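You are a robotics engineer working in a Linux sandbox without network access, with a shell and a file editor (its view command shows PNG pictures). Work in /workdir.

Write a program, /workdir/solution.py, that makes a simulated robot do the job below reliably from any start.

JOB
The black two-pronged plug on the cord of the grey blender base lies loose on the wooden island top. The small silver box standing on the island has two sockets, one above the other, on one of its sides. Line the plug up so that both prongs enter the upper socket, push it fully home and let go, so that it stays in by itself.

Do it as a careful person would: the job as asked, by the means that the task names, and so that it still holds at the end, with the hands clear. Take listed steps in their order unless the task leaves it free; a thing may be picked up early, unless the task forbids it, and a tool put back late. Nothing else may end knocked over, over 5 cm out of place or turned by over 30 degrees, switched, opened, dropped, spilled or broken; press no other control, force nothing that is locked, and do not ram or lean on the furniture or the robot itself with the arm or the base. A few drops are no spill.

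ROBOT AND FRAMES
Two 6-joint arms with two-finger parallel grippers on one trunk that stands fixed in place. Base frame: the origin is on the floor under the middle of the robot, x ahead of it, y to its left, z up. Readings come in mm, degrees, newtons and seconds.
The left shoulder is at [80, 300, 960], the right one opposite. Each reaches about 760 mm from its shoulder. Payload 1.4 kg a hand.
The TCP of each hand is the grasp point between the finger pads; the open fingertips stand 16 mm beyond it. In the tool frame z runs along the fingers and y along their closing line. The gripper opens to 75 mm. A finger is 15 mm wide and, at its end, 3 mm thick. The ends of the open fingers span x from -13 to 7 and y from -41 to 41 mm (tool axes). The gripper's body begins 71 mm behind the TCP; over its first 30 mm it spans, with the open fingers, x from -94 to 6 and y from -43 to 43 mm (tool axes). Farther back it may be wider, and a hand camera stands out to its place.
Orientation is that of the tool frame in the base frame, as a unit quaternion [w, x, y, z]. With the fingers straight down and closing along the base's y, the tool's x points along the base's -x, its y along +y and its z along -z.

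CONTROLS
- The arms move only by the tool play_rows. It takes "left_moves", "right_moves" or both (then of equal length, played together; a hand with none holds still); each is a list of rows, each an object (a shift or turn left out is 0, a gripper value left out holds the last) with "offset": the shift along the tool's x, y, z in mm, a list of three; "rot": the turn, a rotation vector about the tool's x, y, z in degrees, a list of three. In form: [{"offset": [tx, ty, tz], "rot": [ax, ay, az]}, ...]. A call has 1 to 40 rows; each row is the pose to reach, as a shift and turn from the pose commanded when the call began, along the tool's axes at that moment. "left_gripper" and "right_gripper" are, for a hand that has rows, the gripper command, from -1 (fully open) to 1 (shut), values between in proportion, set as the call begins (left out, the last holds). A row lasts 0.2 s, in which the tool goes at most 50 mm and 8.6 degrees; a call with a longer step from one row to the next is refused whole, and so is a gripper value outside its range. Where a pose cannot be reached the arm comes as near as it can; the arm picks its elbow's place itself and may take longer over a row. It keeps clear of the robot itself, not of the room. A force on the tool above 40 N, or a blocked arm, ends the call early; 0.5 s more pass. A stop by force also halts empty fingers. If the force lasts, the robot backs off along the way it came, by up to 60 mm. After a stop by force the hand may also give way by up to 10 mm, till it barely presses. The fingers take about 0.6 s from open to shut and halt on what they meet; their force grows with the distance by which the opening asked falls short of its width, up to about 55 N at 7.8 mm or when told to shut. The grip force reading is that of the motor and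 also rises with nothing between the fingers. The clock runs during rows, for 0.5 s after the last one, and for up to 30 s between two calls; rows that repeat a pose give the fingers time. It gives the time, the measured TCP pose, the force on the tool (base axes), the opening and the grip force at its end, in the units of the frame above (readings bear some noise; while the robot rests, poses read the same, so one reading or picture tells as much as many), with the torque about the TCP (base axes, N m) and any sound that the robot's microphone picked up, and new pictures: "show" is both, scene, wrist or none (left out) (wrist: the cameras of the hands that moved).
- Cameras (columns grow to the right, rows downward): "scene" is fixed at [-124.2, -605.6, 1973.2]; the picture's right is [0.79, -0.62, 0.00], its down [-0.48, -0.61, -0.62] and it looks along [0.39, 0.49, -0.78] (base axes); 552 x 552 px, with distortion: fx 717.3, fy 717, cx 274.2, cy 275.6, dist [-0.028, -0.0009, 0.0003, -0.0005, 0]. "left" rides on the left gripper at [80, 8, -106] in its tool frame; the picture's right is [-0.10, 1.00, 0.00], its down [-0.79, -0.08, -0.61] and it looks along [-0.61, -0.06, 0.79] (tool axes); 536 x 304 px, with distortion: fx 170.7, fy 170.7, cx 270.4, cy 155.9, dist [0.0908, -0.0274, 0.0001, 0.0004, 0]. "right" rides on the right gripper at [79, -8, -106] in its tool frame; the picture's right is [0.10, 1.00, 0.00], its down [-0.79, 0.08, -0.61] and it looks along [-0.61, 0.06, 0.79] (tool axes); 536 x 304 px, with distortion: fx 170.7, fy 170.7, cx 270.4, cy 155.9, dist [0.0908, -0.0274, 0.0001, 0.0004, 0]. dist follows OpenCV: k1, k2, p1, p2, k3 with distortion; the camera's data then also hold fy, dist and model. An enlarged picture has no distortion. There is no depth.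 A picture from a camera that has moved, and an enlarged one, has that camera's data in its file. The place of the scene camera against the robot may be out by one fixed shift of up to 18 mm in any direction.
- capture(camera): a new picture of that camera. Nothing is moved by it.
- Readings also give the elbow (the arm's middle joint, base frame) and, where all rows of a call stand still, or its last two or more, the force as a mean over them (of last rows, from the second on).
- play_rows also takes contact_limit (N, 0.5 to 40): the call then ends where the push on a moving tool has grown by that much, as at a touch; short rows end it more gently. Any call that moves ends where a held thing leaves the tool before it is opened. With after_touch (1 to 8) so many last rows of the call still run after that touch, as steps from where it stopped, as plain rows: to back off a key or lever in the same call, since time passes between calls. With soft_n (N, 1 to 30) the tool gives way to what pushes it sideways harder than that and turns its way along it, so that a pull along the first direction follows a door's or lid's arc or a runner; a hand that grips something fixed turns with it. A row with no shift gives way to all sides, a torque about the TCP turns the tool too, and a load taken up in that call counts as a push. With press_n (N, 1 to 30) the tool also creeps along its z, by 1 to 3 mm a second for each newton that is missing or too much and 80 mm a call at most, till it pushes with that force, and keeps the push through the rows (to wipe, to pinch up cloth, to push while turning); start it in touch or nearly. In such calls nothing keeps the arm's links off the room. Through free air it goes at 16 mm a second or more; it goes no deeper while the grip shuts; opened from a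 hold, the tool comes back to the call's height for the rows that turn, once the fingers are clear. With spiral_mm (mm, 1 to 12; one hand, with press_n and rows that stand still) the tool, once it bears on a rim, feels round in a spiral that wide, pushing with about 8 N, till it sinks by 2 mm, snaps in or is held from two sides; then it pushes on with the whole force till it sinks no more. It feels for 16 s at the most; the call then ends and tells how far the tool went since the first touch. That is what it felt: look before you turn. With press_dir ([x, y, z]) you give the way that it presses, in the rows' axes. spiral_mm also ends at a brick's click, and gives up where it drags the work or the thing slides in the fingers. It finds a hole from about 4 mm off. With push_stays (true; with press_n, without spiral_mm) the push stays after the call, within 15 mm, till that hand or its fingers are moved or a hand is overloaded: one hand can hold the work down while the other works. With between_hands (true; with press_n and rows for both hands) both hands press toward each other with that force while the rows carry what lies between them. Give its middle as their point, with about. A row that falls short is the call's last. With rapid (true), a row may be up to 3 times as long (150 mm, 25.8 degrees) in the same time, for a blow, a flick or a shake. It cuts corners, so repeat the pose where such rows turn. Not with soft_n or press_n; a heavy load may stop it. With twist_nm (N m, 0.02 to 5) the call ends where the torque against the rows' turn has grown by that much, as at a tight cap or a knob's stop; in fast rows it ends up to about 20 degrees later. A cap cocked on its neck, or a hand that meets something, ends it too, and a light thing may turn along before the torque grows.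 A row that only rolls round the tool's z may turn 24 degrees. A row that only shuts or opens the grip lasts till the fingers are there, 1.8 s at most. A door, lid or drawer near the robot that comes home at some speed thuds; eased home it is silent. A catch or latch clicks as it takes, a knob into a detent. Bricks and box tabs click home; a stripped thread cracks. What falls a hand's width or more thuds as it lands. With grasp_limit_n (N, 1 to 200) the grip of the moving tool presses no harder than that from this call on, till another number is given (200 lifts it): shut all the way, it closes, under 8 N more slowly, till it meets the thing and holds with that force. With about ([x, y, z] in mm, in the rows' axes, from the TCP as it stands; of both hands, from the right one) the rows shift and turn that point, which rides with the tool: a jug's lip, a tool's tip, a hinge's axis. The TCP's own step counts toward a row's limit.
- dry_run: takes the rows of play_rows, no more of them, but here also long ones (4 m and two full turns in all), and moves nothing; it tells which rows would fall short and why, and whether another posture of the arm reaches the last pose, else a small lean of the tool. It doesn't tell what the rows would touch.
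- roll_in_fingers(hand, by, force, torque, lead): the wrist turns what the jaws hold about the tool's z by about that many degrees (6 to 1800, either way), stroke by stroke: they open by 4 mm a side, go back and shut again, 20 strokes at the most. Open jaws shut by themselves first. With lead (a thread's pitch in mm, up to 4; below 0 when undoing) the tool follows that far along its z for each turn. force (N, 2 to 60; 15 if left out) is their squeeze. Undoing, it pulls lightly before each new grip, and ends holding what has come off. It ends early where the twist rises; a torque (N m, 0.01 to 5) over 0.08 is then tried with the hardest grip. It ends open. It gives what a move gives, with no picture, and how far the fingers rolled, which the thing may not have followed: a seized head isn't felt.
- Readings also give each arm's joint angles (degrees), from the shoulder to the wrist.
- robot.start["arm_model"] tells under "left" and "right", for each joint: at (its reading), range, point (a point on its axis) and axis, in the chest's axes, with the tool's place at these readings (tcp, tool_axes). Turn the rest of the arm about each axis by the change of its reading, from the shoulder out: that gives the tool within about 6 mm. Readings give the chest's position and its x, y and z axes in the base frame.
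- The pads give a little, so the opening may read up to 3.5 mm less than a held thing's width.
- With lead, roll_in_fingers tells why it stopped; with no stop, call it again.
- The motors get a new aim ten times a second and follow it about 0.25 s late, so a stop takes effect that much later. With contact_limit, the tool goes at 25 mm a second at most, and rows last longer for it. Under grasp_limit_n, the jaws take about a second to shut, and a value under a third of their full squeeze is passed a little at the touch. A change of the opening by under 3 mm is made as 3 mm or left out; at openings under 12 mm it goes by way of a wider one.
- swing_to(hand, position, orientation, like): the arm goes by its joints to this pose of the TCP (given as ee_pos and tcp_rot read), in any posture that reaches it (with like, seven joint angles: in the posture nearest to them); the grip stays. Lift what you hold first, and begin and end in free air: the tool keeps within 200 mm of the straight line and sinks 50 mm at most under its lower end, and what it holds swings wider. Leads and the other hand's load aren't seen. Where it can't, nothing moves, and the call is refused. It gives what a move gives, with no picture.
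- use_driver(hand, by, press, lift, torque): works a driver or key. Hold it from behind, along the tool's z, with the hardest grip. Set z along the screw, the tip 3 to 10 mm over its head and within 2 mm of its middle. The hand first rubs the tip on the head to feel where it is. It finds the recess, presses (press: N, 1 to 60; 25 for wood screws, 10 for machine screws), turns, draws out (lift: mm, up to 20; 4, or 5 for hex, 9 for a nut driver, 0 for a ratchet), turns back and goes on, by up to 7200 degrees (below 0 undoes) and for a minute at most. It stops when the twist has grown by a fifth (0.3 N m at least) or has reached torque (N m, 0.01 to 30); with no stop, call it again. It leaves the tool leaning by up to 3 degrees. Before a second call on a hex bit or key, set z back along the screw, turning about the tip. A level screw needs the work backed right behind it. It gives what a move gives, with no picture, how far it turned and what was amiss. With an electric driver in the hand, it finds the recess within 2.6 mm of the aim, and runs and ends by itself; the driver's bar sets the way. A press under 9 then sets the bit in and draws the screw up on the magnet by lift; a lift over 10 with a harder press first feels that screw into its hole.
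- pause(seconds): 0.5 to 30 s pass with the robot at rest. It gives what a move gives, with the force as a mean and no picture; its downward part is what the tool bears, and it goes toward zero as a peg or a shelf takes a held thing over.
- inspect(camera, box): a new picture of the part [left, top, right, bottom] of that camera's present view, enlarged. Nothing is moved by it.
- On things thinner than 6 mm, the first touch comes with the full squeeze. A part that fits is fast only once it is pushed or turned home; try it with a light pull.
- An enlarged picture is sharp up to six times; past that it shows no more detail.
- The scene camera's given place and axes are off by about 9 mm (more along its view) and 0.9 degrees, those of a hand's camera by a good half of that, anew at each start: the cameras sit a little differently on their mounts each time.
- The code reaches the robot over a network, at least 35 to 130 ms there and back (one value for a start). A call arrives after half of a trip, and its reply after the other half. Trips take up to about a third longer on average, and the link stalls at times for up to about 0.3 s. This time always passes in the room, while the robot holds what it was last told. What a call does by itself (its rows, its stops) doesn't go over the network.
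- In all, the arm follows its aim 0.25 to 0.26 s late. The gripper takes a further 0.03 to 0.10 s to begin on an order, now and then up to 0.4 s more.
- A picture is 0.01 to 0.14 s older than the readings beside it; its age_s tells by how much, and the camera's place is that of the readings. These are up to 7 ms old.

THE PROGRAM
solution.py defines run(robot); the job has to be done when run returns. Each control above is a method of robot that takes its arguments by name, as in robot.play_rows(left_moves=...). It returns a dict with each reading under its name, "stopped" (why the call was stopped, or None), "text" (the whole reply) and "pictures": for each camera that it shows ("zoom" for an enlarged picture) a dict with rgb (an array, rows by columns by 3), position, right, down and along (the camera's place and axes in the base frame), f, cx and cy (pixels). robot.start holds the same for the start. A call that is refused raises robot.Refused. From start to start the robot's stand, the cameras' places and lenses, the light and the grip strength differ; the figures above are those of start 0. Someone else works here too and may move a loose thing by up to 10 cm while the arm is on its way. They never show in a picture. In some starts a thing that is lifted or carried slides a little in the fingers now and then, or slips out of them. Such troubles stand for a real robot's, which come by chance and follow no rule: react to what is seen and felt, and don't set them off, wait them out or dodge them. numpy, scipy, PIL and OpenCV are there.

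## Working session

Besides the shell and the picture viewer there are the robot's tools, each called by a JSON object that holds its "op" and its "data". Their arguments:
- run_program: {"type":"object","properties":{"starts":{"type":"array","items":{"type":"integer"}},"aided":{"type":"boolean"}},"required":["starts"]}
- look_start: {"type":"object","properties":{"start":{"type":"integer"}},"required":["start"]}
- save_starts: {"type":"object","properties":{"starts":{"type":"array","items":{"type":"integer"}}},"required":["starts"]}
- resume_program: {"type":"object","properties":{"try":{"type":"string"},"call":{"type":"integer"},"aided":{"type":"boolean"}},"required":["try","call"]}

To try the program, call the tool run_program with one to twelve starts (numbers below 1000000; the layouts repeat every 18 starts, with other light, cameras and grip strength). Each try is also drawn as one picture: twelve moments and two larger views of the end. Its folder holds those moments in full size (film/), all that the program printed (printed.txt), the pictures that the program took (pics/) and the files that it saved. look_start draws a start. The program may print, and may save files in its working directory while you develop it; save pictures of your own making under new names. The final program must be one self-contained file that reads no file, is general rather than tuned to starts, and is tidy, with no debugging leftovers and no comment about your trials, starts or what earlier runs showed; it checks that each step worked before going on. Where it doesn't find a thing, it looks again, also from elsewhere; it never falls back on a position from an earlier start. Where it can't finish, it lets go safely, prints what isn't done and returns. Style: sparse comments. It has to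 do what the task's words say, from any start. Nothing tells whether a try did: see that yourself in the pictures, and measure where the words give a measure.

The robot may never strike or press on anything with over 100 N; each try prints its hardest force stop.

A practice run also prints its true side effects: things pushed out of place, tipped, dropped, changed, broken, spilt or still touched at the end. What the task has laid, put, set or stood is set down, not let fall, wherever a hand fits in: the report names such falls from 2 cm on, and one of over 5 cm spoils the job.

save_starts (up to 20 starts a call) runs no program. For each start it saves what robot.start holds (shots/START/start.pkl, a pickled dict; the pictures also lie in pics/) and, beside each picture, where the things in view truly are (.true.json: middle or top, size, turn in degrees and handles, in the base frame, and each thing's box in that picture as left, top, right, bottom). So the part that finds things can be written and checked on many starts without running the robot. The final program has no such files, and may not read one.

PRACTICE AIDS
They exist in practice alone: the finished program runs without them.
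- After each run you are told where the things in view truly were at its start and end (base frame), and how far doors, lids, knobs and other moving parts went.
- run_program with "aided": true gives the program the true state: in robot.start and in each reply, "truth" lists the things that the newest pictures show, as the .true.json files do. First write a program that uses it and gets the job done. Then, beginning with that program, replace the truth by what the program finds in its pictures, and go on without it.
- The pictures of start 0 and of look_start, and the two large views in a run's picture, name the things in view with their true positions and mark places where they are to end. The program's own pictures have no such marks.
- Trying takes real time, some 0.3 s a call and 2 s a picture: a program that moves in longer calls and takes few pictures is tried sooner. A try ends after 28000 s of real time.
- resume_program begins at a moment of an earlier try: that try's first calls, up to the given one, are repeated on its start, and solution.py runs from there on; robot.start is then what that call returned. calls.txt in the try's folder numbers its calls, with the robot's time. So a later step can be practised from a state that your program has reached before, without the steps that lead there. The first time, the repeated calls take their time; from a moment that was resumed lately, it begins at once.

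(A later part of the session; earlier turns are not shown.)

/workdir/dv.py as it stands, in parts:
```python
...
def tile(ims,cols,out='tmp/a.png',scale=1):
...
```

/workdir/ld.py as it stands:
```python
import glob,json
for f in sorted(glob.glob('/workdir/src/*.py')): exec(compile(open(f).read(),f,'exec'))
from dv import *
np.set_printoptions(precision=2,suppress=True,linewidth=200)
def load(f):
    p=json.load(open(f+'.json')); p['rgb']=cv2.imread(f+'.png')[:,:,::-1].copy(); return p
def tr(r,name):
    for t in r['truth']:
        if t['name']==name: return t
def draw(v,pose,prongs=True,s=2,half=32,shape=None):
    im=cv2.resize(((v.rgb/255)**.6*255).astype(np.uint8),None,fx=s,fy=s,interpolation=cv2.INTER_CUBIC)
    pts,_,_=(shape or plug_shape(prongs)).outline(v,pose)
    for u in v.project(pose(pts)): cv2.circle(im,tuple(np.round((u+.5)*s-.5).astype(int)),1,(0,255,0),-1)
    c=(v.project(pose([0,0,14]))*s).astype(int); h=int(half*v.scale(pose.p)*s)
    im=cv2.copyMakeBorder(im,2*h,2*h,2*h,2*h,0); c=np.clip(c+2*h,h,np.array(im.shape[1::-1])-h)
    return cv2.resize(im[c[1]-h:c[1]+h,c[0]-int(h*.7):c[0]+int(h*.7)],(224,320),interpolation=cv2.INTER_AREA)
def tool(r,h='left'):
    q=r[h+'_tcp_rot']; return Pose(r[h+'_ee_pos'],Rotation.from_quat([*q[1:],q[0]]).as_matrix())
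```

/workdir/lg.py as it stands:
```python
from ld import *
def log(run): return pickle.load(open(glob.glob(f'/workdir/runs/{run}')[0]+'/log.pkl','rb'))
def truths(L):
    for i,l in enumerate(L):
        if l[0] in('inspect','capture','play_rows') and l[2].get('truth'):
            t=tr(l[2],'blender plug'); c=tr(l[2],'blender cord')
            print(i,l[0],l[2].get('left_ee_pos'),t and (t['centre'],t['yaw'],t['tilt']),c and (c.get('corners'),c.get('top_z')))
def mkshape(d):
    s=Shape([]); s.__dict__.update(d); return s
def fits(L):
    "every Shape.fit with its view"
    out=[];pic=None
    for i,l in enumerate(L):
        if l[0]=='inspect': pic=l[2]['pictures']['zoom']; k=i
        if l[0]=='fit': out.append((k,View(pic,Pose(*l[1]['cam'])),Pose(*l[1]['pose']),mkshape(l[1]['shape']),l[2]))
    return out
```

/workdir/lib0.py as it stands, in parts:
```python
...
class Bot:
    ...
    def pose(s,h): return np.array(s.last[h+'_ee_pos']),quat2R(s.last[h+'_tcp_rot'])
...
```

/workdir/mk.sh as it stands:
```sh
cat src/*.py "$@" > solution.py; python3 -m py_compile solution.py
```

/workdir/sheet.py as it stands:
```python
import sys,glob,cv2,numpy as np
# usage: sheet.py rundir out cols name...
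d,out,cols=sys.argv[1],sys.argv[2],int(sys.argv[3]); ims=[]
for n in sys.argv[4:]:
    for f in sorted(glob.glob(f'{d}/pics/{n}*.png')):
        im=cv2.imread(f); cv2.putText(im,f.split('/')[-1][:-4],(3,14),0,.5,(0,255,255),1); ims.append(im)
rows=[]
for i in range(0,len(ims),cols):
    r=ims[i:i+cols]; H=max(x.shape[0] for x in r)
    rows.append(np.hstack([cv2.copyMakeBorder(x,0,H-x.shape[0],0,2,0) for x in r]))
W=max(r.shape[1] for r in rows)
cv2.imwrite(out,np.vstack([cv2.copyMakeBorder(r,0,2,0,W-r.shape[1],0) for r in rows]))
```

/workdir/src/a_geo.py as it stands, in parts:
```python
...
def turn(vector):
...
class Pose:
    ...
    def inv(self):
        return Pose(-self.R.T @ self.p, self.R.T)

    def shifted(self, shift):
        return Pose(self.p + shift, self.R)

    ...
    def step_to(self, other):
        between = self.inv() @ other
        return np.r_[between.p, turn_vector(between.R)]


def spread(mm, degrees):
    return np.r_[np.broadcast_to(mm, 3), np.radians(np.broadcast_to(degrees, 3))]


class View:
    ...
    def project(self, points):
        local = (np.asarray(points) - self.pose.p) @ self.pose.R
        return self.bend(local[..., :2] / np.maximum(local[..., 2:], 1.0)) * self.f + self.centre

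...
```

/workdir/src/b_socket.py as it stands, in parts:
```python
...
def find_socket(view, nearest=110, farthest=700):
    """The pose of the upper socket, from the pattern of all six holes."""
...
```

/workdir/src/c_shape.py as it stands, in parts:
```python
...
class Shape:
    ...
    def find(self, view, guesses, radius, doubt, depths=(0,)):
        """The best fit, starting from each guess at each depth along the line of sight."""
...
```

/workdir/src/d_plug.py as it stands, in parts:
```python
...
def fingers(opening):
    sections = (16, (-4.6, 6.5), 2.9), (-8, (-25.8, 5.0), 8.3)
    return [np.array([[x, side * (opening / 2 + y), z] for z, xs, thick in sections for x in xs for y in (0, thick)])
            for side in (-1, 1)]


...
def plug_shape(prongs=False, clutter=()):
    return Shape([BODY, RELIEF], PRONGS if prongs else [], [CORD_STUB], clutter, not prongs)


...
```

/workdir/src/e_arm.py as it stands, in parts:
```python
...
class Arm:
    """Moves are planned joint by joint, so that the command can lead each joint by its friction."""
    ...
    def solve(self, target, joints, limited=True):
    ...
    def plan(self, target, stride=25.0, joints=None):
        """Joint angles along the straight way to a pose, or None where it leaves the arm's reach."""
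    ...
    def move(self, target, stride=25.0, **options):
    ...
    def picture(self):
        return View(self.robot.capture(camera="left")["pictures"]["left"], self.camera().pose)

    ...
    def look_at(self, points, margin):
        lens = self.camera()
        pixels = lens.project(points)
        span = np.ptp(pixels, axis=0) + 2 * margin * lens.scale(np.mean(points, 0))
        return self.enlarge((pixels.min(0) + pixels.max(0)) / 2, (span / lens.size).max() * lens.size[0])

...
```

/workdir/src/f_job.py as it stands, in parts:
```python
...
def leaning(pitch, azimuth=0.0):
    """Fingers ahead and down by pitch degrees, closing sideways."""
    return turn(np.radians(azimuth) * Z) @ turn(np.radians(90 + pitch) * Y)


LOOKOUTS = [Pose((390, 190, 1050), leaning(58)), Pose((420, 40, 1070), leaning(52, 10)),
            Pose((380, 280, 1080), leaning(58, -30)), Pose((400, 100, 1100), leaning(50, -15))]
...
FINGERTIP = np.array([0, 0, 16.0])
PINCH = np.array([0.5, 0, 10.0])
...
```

{"op": "run_program", "data": {"starts": [0], "aided": true}}

```text
start 0: the program ran to its end; ended at 15 s after 17 calls; force stops 0; side effects: blender cord is still touched; picture: runs/012_start0/film.png
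truly, at the start (base frame, mm): blender plug middle [500.0, 100.0, 918.0], turned -179.0 degrees; island outlet upper socket middle [490.0, -76.0, 998.0], turned -180.0 degrees; wind-up timer middle [529.0, 372.0, 942.0], turned 20.0 degrees; timer dial middle [539.0, 345.0, 944.0], turned to 0.0 degrees (shut 0.0, open 300.0); thing middle [490.0, -130.0, 965.0], turned -180.0 degrees; blender cord middle [557.0, 57.0, 949.0]; blender speed dial middle [680.0, 243.0, 985.0], turned to 0.0 degrees (shut 0.0, open 120.0); blender middle [680.0, 150.0, 975.0], turned -180.0 degrees; blender drive middle [680.0, 150.0, 1046.0], turned to -0.0 degrees (shut 0.0, open 180.0); boiled potato middle [748.0, 334.0, 926.0]; mashing bowl middle [750.0, 330.0, 936.0], turned 180.0 degrees
truly, at the end (base frame, mm): blender plug middle [511.0, 103.0, 922.0], turned 160.0 degrees; island outlet upper socket middle [490.0, -76.0, 998.0], turned -180.0 degrees; blender cord middle [568.0, 52.0, 942.0]; blender middle [680.0, 150.0, 975.0], turned -180.0 degrees; blender drive middle [680.0, 150.0, 1046.0], turned to -0.0 degrees (shut 0.0, open 180.0); thing middle [490.0, -130.0, 965.0], turned -180.0 degrees; blender speed dial middle [680.0, 243.0, 985.0], turned to 0.0 degrees (shut 0.0, open 120.0); timer dial middle [539.0, 345.0, 944.0], turned to 0.0 degrees (shut 0.0, open 300.0); kitchen scale middle [720.0, -50.0, 909.0], turned 0.0 degrees; wind-up timer middle [529.0, 372.0, 942.0], turned 20.0 degrees; mashing bowl middle [750.0, 330.0, 936.0], turned 180.0 degrees; boiled potato middle [748.0, 334.0, 926.0]; kitchen scale tare button middle [775.0, -136.0, 919.0], slid to -0.0 (shut 0.0, open 2.0); steel mixing bowl middle [900.0, -100.0, 938.0], turned 180.0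 degrees
truly, parts that move: timer dial turns from 0 (shut) to 300 (open) degrees: 0 at the start, 0 to 0 on the way, 0 at the end; blender speed dial turns from 0 (shut) to 120 (open) degrees: 0 at the start, 0 to 0 on the way, 0 at the end; blender drive turns from 0 (shut) to 180 (open) degrees: -0 at the start, -0 to -0 on the way, -0 at the end; kitchen scale tare button slides from 0 (shut) to 2 (open) mm: -0 at the start, -0 to -0 on the way, -0 at the end
Not done: the plug is not where it was seen
```

```bash
cd /workdir; cat runs/012_start0/notes.txt; cat > ov.py <<'E'
import sys
from lg import *
ims=[]
for r in sys.argv[1:]:
    for f in fits(log(r)):
        if len(f[3].dark[0])<10: continue
        im=draw(f[1],f[2],shape=f[3]); cv2.putText(im,f'{f[0]} {f[4]:.2f}',(2,14),0,.5,(255,0,0),1); ims.append(im)
tile(ims,8,scale=.75)
E
python3 ov.py '012*'
```

```text
move [303.8, 301.9, 974.5] err [-1.0, 0.2, -0.6] F [0.0, 0.9, -1.0]
move [390.0, 189.6, 1050.6] err [0.0, -0.4, 0.6] F [-2.9, 2.4, -3.6]
calibrate True 0.78 [82.9, 8.0, -110.3, -28.1, -31.4, 92.2]
spot_socket [490.3, -71.5, 993.9, -3.2, -130.5, -121.3]
move [390.2, 190.5, 1049.3] err [0.2, 0.5, -0.7] F [-0.3, -0.2, 1.2]
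spot_plug [504.9, 89.5, 882.9, -3.6, 2.8, 2.5] 0.82
grip 52 52.0 None [500.0, 100.0, 918.0, -179.0, 0]
move [426.2, 91.7, 979.8] err [-0.2, -0.2, -0.4] F [-0.2, 0.6, 2.3]
follow_plug [508.0, 97.5, 883.3, -2.8, 1.5, 0.5] 0.71 [500.0, 100.0, 918.0, -179.0, 0]
move [457.5, 100.8, 934.2] err [1.2, 1.3, 1.1] F [0.5, -0.5, 1.6]
follow_plug [513.7, 100.8, 886.7, -3.2, 1.4, -0.0] 0.77 [500.0, 100.0, 918.0, -179.0, 0]
move [485.4, 100.3, 917.2] err [0.1, -2.1, 3.4] F [-3.6, 1.7, 1.1]
follow_plug [515.7, 102.5, 891.0, -3.1, 1.2, 0.3] 0.66 [502.0, 100.0, 919.0, 180.0, 6]
move [504.1, 102.1, 910.8] err [1.1, -1.3, 1.1] F [-4.8, 1.2, 1.8]
follow_plug TROUBLE the plug is not where it was seen
```

View /workdir/tmp/a.png

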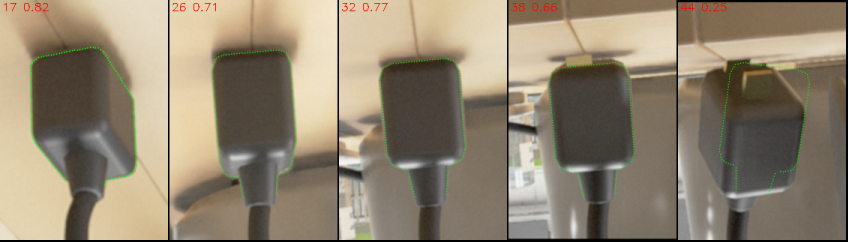

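```bash
cd /workdir; cat runs/012_start0/calls.txt | tr '\n' ';'; python3 -c "
from lg import *
L=log('012*'); truths(L)" | tail -6; cat > x1.py <<'E'

def run(robot):
    import pickle
    st=pickle.load(open('/workdir/shots/0/start.pkl','rb'))
    s=View(st['pictures']['scene']); u=s.project([470,100,960])
    robot.inspect(camera='scene',box=[int(u[0]-55),int(u[1]-55),int(u[0]+55),int(u[1]+55)])
    robot.capture(camera='left')
    q=robot.start['right_tcp_rot']; T=Pose(robot.start['right_ee_pos'],Rotation.from_quat([*q[1:],q[0]]).as_matrix())
    def go(T,G):
        st=T.step_to(G); n=int(1+max(np.linalg.norm(st[:3])/30,np.degrees(np.linalg.norm(st[3:]))/7))
        return robot.play_rows(right_moves=[{'offset':list(st[:3]*i/n),'rot':list(np.degrees(st[3:])*i/n)} for i in range(1,n+1)],show='wrist')
    A=T.shifted([0,0,200]); go(T,A)
    B=Pose([470,-70,1060],leaning(65,85)); r=go(A,B); print(r['text'][-300:],r['right_ee_pos'])
    v=View(r['pictures']['right']); u=v.project([470,100,960]); print(v.pose.p,u)
    robot.inspect(camera='right',box=[int(u[0]-90),int(u[1]-51),int(u[0]+90),int(u[1]+51)])
E
sh mk.sh x1.py
```

```text
1 1.6 s play_rows;2 3.8 s play_rows;3 3.8 s inspect;4 4.0 s capture;5 4.2 s inspect;6 5.2 s play_rows;7 5.3 s capture;8 5.4 s inspect;9 7.3 s play_rows;10 9.9 s play_rows;11 9.9 s inspect;12 11.6 s play_rows;13 11.7 s inspect;14 13.1 s play_rows;15 13.2 s inspect;16 14.5 s play_rows;17 14.6 s inspect;29 play_rows [457.5, 100.8, 934.2] ([500.0, 100.0, 918.0], -179.0, 0) ([[665.0, 51.0, 922.0], [680.0, 72.0, 930.0], [491.0, 99.0, 967.0], [489.0, 53.0, 980.0]], 987.0)
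32 inspect None ([500.0, 100.0, 918.0], -179.0, 0) ([[665.0, 51.0, 922.0], [680.0, 72.0, 930.0], [491.0, 99.0, 967.0], [489.0, 53.0, 980.0]], 987.0)
35 play_rows [485.4, 100.3, 917.2] ([502.0, 100.0, 919.0], 180.0, 6) ([[660.0, 48.0, 921.0], [680.0, 72.0, 930.0], [500.0, 99.0, 963.0], [496.0, 45.0, 974.0]], 988.0)
38 inspect None ([502.0, 100.0, 919.0], 180.0, 6) ([[660.0, 48.0, 921.0], [680.0, 72.0, 930.0], [500.0, 99.0, 963.0], [496.0, 45.0, 974.0]], 988.0)
41 play_rows [504.1, 102.1, 910.8] ([511.0, 103.0, 922.0], 160.0, 28) ([[660.0, 47.0, 921.0], [680.0, 72.0, 930.0], [519.0, 100.0, 937.0], [509.0, 43.0, 965.0]], 988.0)
44 inspect None ([511.0, 103.0, 922.0], 160.0, 28) ([[660.0, 47.0, 921.0], [680.0, 72.0, 930.0], [519.0, 100.0, 937.0], [509.0, 43.0, 965.0]], 988.0)
```

{"op": "resume_program", "data": {"try": "012_start0", "call": 14, "aided": true}}

```text
start 0: the program ran to its end; ended at 19 s after 5 calls; force stops 1, the hardest at 40 N; side effects: island/x0 is still touched; blender cord is still touched; picture: runs/013_start0/film.png
truly, at the start (base frame, mm): blender plug middle [500.0, 100.0, 918.0], turned -179.0 degrees; island outlet upper socket middle [490.0, -76.0, 998.0], turned -180.0 degrees; wind-up timer middle [529.0, 372.0, 942.0], turned 20.0 degrees; timer dial middle [539.0, 345.0, 944.0], turned to 0.0 degrees (shut 0.0, open 300.0); thing middle [490.0, -130.0, 965.0], turned -180.0 degrees; blender cord middle [557.0, 57.0, 949.0]; blender speed dial middle [680.0, 243.0, 985.0], turned to 0.0 degrees (shut 0.0, open 120.0); blender middle [680.0, 150.0, 975.0], turned -180.0 degrees; blender drive middle [680.0, 150.0, 1046.0], turned to -0.0 degrees (shut 0.0, open 180.0); boiled potato middle [748.0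, 334.0, 926.0]; mashing bowl middle [750.0, 330.0, 936.0], turned 180.0 degrees
truly, at the end (base frame, mm): blender plug middle [503.0, 100.0, 919.0], turned 178.0 degrees; island outlet upper socket middle [490.0, -76.0, 998.0], turned -180.0 degrees; blender cord middle [560.0, 54.0, 947.0]; thing middle [521.0, -129.0, 974.0], turned -180.0 degrees; blender middle [680.0, 150.0, 975.0], turned -180.0 degrees; blender drive middle [680.0, 150.0, 1046.0], turned to -0.0 degrees (shut 0.0, open 180.0); blender speed dial middle [680.0, 243.0, 985.0], turned to 0.0 degrees (shut 0.0, open 120.0); timer dial middle [539.0, 345.0, 944.0], turned to 0.0 degrees (shut 0.0, open 300.0); wind-up timer middle [529.0, 372.0, 942.0], turned 20.0 degrees; kitchen scale middle [720.0, -50.0, 909.0], turned 0.0 degrees; kitchen scale tare button middle [775.0, -136.0, 919.0], slid to -0.0 (shut 0.0, open 2.0); mashing bowl middle [750.0, 330.0, 936.0], turned 180.0 degrees; boiled potato middle [748.0, 334.0, 926.0]
truly, parts that move: timer dial turns from 0 (shut) to 300 (open) degrees: 0 at the start, 0 to 0 on the way, 0 at the end; blender speed dial turns from 0 (shut) to 120 (open) degrees: 0 at the start, 0 to 0 on the way, 0 at the end; blender drive turns from 0 (shut) to 180 (open) degrees: -0 at the start, -0 to -0 on the way, -0 at the end; kitchen scale tare button slides from 0 (shut) to 2 (open) mm: -0 at the start, -0 to -0 on the way, -0 at the end
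t position: [-0.2, 0.1, 960.1]
chest axes: [[1.0, 0.0, 0.0001], [0.0, 1.0, 0.0], [-0.0001, 0.0, 1.0]]
stops so far: 1, the hardest at 40 N
stopped in row 13 (right hand): the force on the tool passed its limit at 40 N (the readings are from after the stop); the commanded pose is now the measured one [456.1, -113.3, 1041.4]
[ 430.7 -222.9 1113.7] [284.33291564 177.06528058]
```

```bash
cd /workdir; ls runs/013_start0/pics | grep png | tail -6; python3 sheet.py runs/013_start0 tmp/a.png 2 015_ 016_ 018_ 019_
```

```text
018_zoom.png
019_left.png
020_right.png
021_right.png
023_zoom.png
```

View /workdir/tmp/a.png

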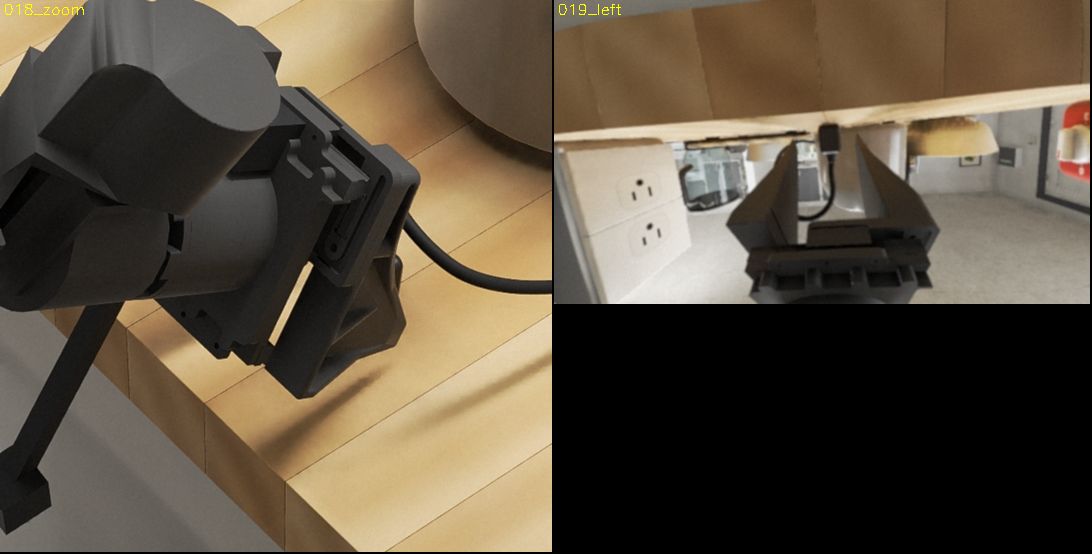

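```bash
cd /workdir; grep -v '^    >' runs/005_start0/printed.txt | cut -c1-200 | head -22; tail -28 runs/005_start0/solution.py | head -20; python3 sheet.py runs/005_start0 tmp/a.png 3 007_ 008_ 011_ 012_ 013_ 014_
```

```text
1 l at [302.9 302.2 955.3] err [-1.9  0.5 -4.7] [-0.   0.8  0.1] F [-0.5, 0.4, -2.5] J [0, 4, 0, 106, 71, 90, 0] op 75.0 0.1  ([500.0, 100.0, 918.0], -179.0, 0)
2 l at [ 379.1  140.2 1003. ] err [-0.9  0.2  3. ] [-0.5 -0.  -0. ] F [-0.6, 0.2, 1.2] J [32, -4, 0, 108, 42, 109, 27] op 75.0 0.1  ([500.0, 100.0, 918.0], -179.0, 0)
3 r at [ 304.7 -299.8  956.4] err [-2.   0.4 -3.6] [-0.   0.9  0.1] F [0.5, -1.0, -1.9] J [0, 4, 0, 105, 71, 90, 0] op 75.0 0.0  ([500.0, 100.0, 918.0], -179.0, 0)
4 r at [ 368.8 -132.8 1029.5] err [-1.2 -2.8 -0.5] [-0.3  0.2 -0.5] F [-0.8, -0.6, 0.5] J [24, 3, 0, 92, 60, 73, -32] op 75.0 0.1  ([500.0, 100.0, 918.0], -179.0, 0)
5 l at [426.2  81.3 945.2] err [-3.8  3.3  0.2] [-0.1  0.6 -0. ] F [-3.8, 3.5, -1.2] J [36, 14, 0, 101, 33, 111, 30] op 75.0 0.1  ([500.0, 100.0, 918.0], -179.0, 0)
6 l at [466.1  79.5 923.4] err [-3.9  1.5  1.4] [0.1 0.1 0.4] F [-3.8, 2.0, -0.6] J [33, 22, 0, 96, 30, 110, 28] op 75.0 0.1  ([500.0, 100.0, 918.0], -179.0, 0)
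7 l at [497.3  79.5 917.1] err [-2.7  1.5  2.1] [-0.  -0.1  0.4] F [-4.5, 2.9, -0.3] J [31, 28, 0, 89, 29, 109, 26] op 75.0 0.1  ([500.0, 100.0, 918.0], -179.0, 0)
9 l at [497.4  79.7 917.2] err [-2.6  1.7  2.2] [ 0.2 -0.2  0.2] F [-3.1, 2.4, -0.1] J [31, 28, 0, 89, 29, 109, 25] op 60.0 0.1  ([500.0, 93.0, 919.0], 178.0, 6)
10 l at [497.8  79.4 917.3] err [-2.2  1.4  2.3] [ 0.2 -0.2  0.2] F [-4.4, 2.9, 0.9] J [31, 28, 0, 89, 29, 109, 25] op 45.2 1.8  ([499.0, 80.0, 920.0], 174.0, 15)
11 l at [499.1  77.9 918.6] err [-0.9 -0.1  3.6] [-0.1 -0.5 -0. ] F [-1.0, -0.3, 0.4] J [31, 28, 0, 88, 29, 108, 25] op 30.4 3.9 stopped in row 3 (left hand): the held thing left the tool; the command
12 l at [499.2  77.7 918.5] err [-0.8 -0.3  3.5] [-0.4 -0.4 -0.1] F [-1.1, 0.3, 0.6] J [31, 28, 0, 88, 29, 108, 25] op 19.6 53.6  ([498.0, 72.0, 919.0], 179.0, 2)
15 l at [500.2  79.7 971. ] err [  2.2   1.7 -14. ] [0.2 0.7 0.1] F [3.6, 0.3, -4.7] J [31, 28, 0, 77, 43, 108, 25] op 19.4 53.6  ([500.0, 76.0, 970.0], 179.0, 4)
18 l at [491.6  42.3 985.9] err [1.6 2.3 0.9] [0.4 0.3 0.8] F [0.7, -0.1, 2.0] J [16, 30, 0, 127, -66, 54, 90] op 19.4 52.3  ([490.0, 30.0, 991.0], 178.0, 89)
21 l at [490.8 -20.  985.3] err [0.8 5.  0.3] [0.2 0.1 0.8] F [-2.7, 2.5, 0.3] J [24, 33, 0, 122, -64, 63, 90] op 19.4 51.8  ([488.0, -31.0, 990.0], 178.0, 89)
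    p,R=b.cmd['left']
    b.move('left',[p[0],p[1],960])
    r=np.radians(52); R=frame([np.cos(r),0,-np.sin(r)],[-np.sin(r),0,-np.cos(r)])
    b.move('left',[plug[0]-120,plug[1]+40,1000],R)
    p,Q=b.cmd['right']
    b.move('right',[p[0],p[1],960])
    r=np.radians(60); Q=rotm([0,0,np.radians(60)])@frame([np.cos(r),0,-np.sin(r)],[-np.sin(r),0,-np.cos(r)])
    b.move('right',[plug[0]-130,-130,1030],Q,show='wrist')
    y=plug[1]-22
    b.move('left',[plug[0]-70,y,945],R,show='wrist')
    b.move('left',[plug[0]-30,y,922],R,show='wrist',step=10)
    b.move('left',[plug[0]-0,y,915],R,show='wrist',step=8)
    b.zoom('left',plug+[0,-22,20],90)
    for g in(-.6,-.2,.2):
        b.move('left',b.cmd['left'][0],R,show='wrist',hold=2,left_gripper=g)
    b.move('left',b.cmd['left'][0],R,show='wrist',hold=5,left_gripper=1)
    b.zoom('left',b.cmd['left'][0],60)
    b.zoom('right',plug+[-10,0,30],60)
    b.move('left',[plug[0]-2,y,985],R,show='wrist',step=15)
    b.zoom('left',b.cmd['left'][0],60)
```

View /workdir/tmp/a.png

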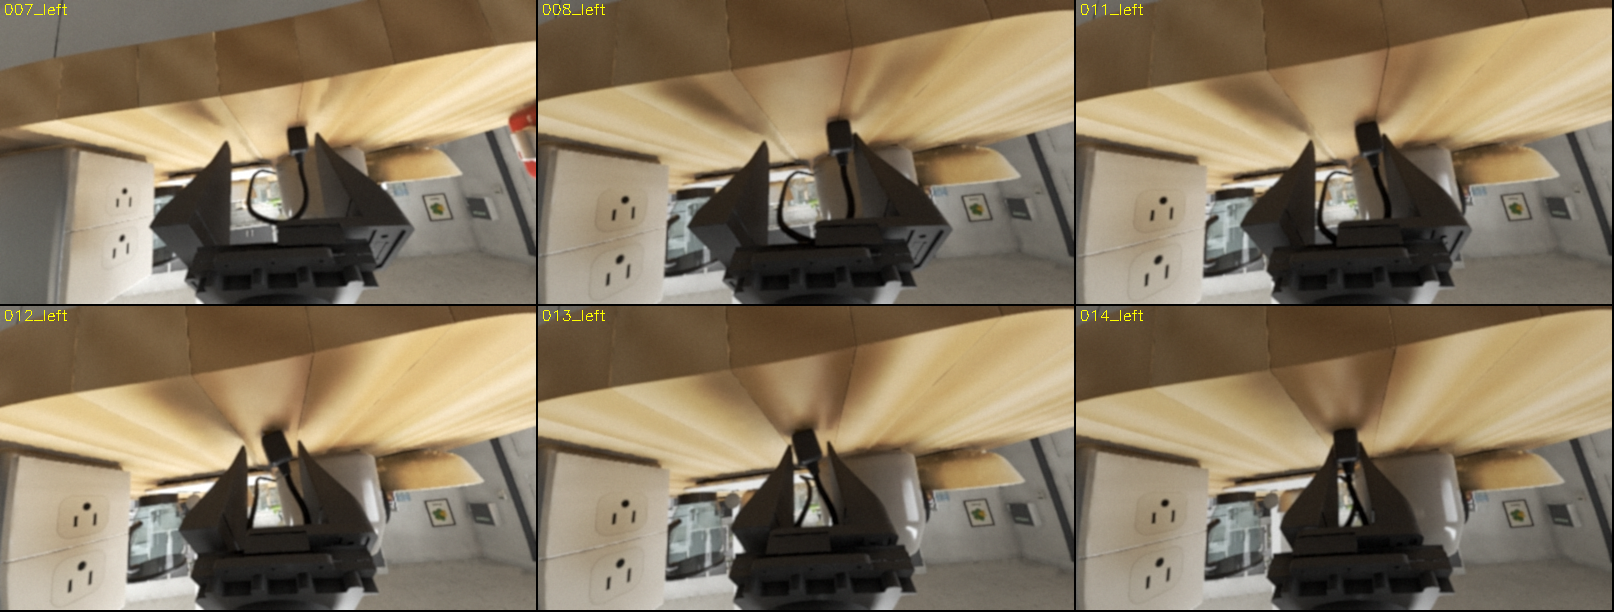

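```bash
cd /workdir; cat > t9.py <<'E'
from lg import *
class R: pass
for s,dx in((0,0),(2,50),(1,100)):
    R.start=pickle.load(open(f'shots/{s}/start.pkl','rb')); A=Arm(R)
    def mg(q): return 'X' if q is None else (np.degrees(q[-1]).round().astype(int).tolist(),round(np.degrees(np.minimum(np.array(q)-A.limits[0],A.limits[1]-q).min())))
    q0=A.plan(A.tool.shifted([0,0,90]))[-1]
    q1=A.plan(LOOKOUTS[0],joints=q0)[-1]
    def ik(T):
        best=None
        for j6 in(-1.8,0,1.8):
          for j4 in (-1,0,1):
            q,ok=A.solve(T,np.array([.3,.5,1.7,j4,1,j6]))
            if ok: return [q]
    for b in(35,42,50,58,66):
        G=Pose(PINCH-leaning(b)@FINGERTIP,leaning(b)); pl=Pose([500+dx,100,900],turn(-Z*np.pi/2))
        S=Pose([490+dx,-72.5,989],turn(-X*np.pi/2)@turn(Z*np.pi/2))
        print(dx,b,mg(ik(pl@G.shifted([-70,0,60]))),mg(ik(pl@G)),mg(ik(pl@G.shifted([0,0,40]))),mg(ik((S@G).shifted([0,70,0]))),mg(ik((S@G).shifted([-10,-25,0]))))
E
python3 t9.py
```

```text
0 35 ([1, 39, 60, 80, 35, -89], 7) ([10, 38, 77, 52, 36, -73], 33) ([10, 37, 69, 60, 36, -73], 26) ([19, 40, 59, 68, 57, 113], 3) X
0 42 ([3, 39, 57, 80, 42, -85], 6) ([12, 38, 73, 56, 43, -72], 30) ([12, 38, 64, 65, 43, -72], 22) ([18, 37, 67, 60, 50, 113], 3) X
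0 50 ([6, 40, 53, 82, 50, -82], 4) ([15, 40, 67, 61, 52, -71], 25) ([15, 40, 58, 70, 52, -71], 16) ([16, 36, 75, 51, 43, 114], 2) X
0 58 ([9, 41, 48, 85, 58, -79], 1) ([18, 42, 61, 66, 60, -69], 20) ([18, 43, 50, 76, 60, -69], 10) ([15, 35, 82, 40, 35, 116], 0) X
0 66 X ([21, 45, 53, 72, 68, -67], 14) ([21, 48, 39, 84, 68, -67], 3) X X
50 35 X ([9, 52, 52, 64, 36, -75], 23) ([9, 53, 40, 74, 36, -75], 12) X X
50 42 X ([11, 53, 46, 69, 43, -74], 18) ([11, 58, 29, 82, 43, -74], 5) ([16, 54, 37, 74, 50, 111], 5) X
50 50 X ([13, 57, 36, 76, 51, -73], 11) X ([15, 50, 51, 63, 42, 112], 5) X
50 58 X X X ([13, 48, 60, 51, 34, 114], 2) X
50 66 X X X X X
100 35 X X X X X
100 42 X X X X X
100 50 X X X X X
100 58 X X X X X
100 66 X X X ([12, 65, 35, 56, 26, 116], 0) X
```

```bash
cd /workdir; cat > t9.py <<'E'
from lg import *
L=log('012*'); st=L[0][2]; T0=tool(st); m0=T0.inv()@View(st['pictures']['left']).pose
f=fits(L)[0]; mount=f[2].inv()@f[1].pose
ims=[]
for n in('016','019','022','025'):
    v=View(load(f'runs/005_start0/pics/{n}_zoom')); T=v.pose@mount.inv()
    g=Pose(np.array([0,0,11.])-leaning(52)@FINGERTIP,leaning(52)).inv()
    sh=plug_shape(True,[T(x) for x in fingers(19.4)])
    p,q=sh.find(v,[T@g],10,spread((8,.5,8),(1,5,1)),(-8,0,8))
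    h=T.inv()@p
    print(n,round(q,2),'tip in plug',h.inv()(FINGERTIP),'b',np.degrees(np.arcsin(-h.inv().z[2])).round(1),'plug read',(v.pose@m0.inv()@h)([0,0,18]))
    ims.append(draw(v,p,shape=sh))
tile(ims,4)
E
python3 t9.py; cat > x1.py <<'E'

def run(robot):
    a=Arm(robot); a.move(a.tool.shifted([0,0,60]))
    a.move(Pose([320,-130,930],leaning(48,-88)))
    q=robot.start['right_tcp_rot']; T=Pose(robot.start['right_ee_pos'],Rotation.from_quat([*q[1:],q[0]]).as_matrix())
    a.move(Pose([310,-90,890],leaning(40,-90)))
    a.picture()
    a.look_at(T([[-100,40,-100],[30,40,30]]),15)
E
sh mk.sh x1.py; python3 - <<'E'
import sys; sys.path.insert(0,'/workdir')
from lg import *
class R: pass
R.start=pickle.load(open(f'/workdir/shots/0/start.pkl','rb')); A=Arm(R)
q=A.plan(A.tool.shifted([0,0,60]))[-1]
for p,b,az in(([320,-130,930],48,-88),([310,-90,890],40,-90),([300,-60,900],50,-70),([300,-40,900],50,-60)):
    r=A.plan(Pose(p,leaning(b,az)),joints=q); print(r and np.degrees(r[-1]))
E
```

```text
016 0.62 tip in plug [ 5.02  0.08 13.47] b 48.3 plug read [504.2   76.9  909.78]
019 0.26 tip in plug [17.58  1.95  2.31] b 53.1 plug read [491.8   77.74 973.24]
022 0.58 tip in plug [ 1.96  0.29 14.87] b 47.5 plug read [499.46  33.29 986.  ]
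025 0.53 tip in plug [-0.24  0.39 15.52] b 50.5 plug read [500.52 -29.35 985.35]
[ 53.79  28.1   87.25  27.99  67.9  -26.8 ]
[ 49.32  20.64 111.97   5.29  60.04 -28.92]
[ 53.56  14.3  113.47  13.4   79.52 -12.73]
[ 53.67  10.42 118.52  11.24  85.94  -4.85]
```

View /workdir/tmp/a.png

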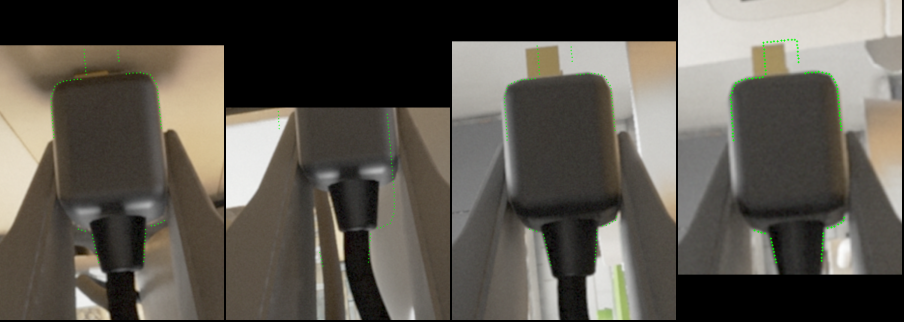

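```bash
cd /workdir; sed -i 's/    a.move(Pose(\[320,-130,930\],leaning(48,-88)))//; s/Pose(\[310,-90,890\],leaning(40,-90))/Pose([300,-60,900],leaning(50,-70))/' x1.py; sh mk.sh x1.py; cat > t9.py <<'E'
from lg import *
L=log('012*'); st=L[0][2]; T0=tool(st); m0=T0.inv()@View(st['pictures']['left']).pose
f=fits(L)[0]; mount=f[2].inv()@f[1].pose
v=View(load(f'runs/005_start0/pics/025_zoom')); so=find_socket(v,90,300); print('socket read',(v.pose@m0.inv()@mount@v.pose.inv()@so).p, so.R)
ims=[]
for n in('005_start0/pics/022','005_start0/pics/025','007_start0/pics/036','007_start0/pics/056'):
    v=View(load(f'runs/{n}_zoom')); print(v.f,v.centre)
    ims.append(((v.rgb/255)**.5*255).astype(np.uint8)[:,140:400])
tile(ims[:1]+ims[2:],3,scale=2)
E
python3 t9.py
```

```text
Traceback (most recent call last):
  File "/workdir/t9.py", line 4, in <module>
    v=View(load(f'runs/005_start0/pics/025_zoom')); so=find_socket(v,90,300); print('socket read',(v.pose@m0.inv()@mount@v.pose.inv()@so).p, so.R)
                                                                                                   ~~~~~~~~~~~~~~~~~~~~~~~~~~~~~~~~~~^~~
  File "/workdir/src/a_geo.py", line 50, in __matmul__
    return Pose(self(other.p), self.R @ other.R)
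                     ^^^^^^^
AttributeError: 'NoneType' object has no attribute 'p'
```

View /workdir/tmp/a.png

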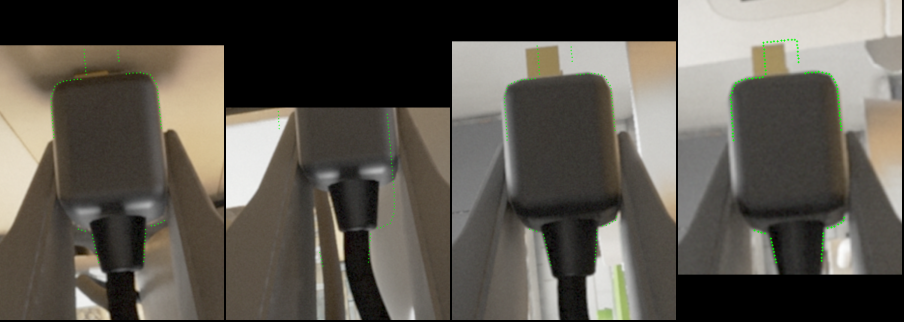

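{"op": "run_program", "data": {"starts": [0], "aided": true}}

```text
start 0: the program ran to its end; ended at 6 s after 4 calls; force stops 0; side effects: none; picture: runs/014_start0/film.png
truly, at the start (base frame, mm): blender plug middle [500.0, 100.0, 918.0], turned -179.0 degrees; island outlet upper socket middle [490.0, -76.0, 998.0], turned -180.0 degrees; wind-up timer middle [529.0, 372.0, 942.0], turned 20.0 degrees; timer dial middle [539.0, 345.0, 944.0], turned to 0.0 degrees (shut 0.0, open 300.0); thing middle [490.0, -130.0, 965.0], turned -180.0 degrees; blender cord middle [557.0, 57.0, 949.0]; blender speed dial middle [680.0, 243.0, 985.0], turned to 0.0 degrees (shut 0.0, open 120.0); blender middle [680.0, 150.0, 975.0], turned -180.0 degrees; blender drive middle [680.0, 150.0, 1046.0], turned to -0.0 degrees (shut 0.0, open 180.0); boiled potato middle [748.0, 334.0, 926.0]; mashing bowl middle [750.0, 330.0, 936.0], turned 180.0 degrees
truly, at the end (base frame, mm): blender plug middle [500.0, 100.0, 918.0], turned -179.0 degrees; island outlet upper socket middle [490.0, -76.0, 998.0], turned -180.0 degrees; thing middle [490.0, -130.0, 965.0], turned -180.0 degrees; blender cord middle [557.0, 57.0, 949.0]; kitchen scale middle [720.0, -50.0, 909.0], turned 0.0 degrees; blender middle [680.0, 150.0, 975.0], turned -180.0 degrees
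truly, parts that move: timer dial turns from 0 (shut) to 300 (open) degrees: 0 at the start, 0 to 0 on the way, 0 at the end; blender speed dial turns from 0 (shut) to 120 (open) degrees: 0 at the start, 0 to 0 on the way, 0 at the end; blender drive turns from 0 (shut) to 180 (open) degrees: -0 at the start, -0 to -0 on the way, -0 at the end
```

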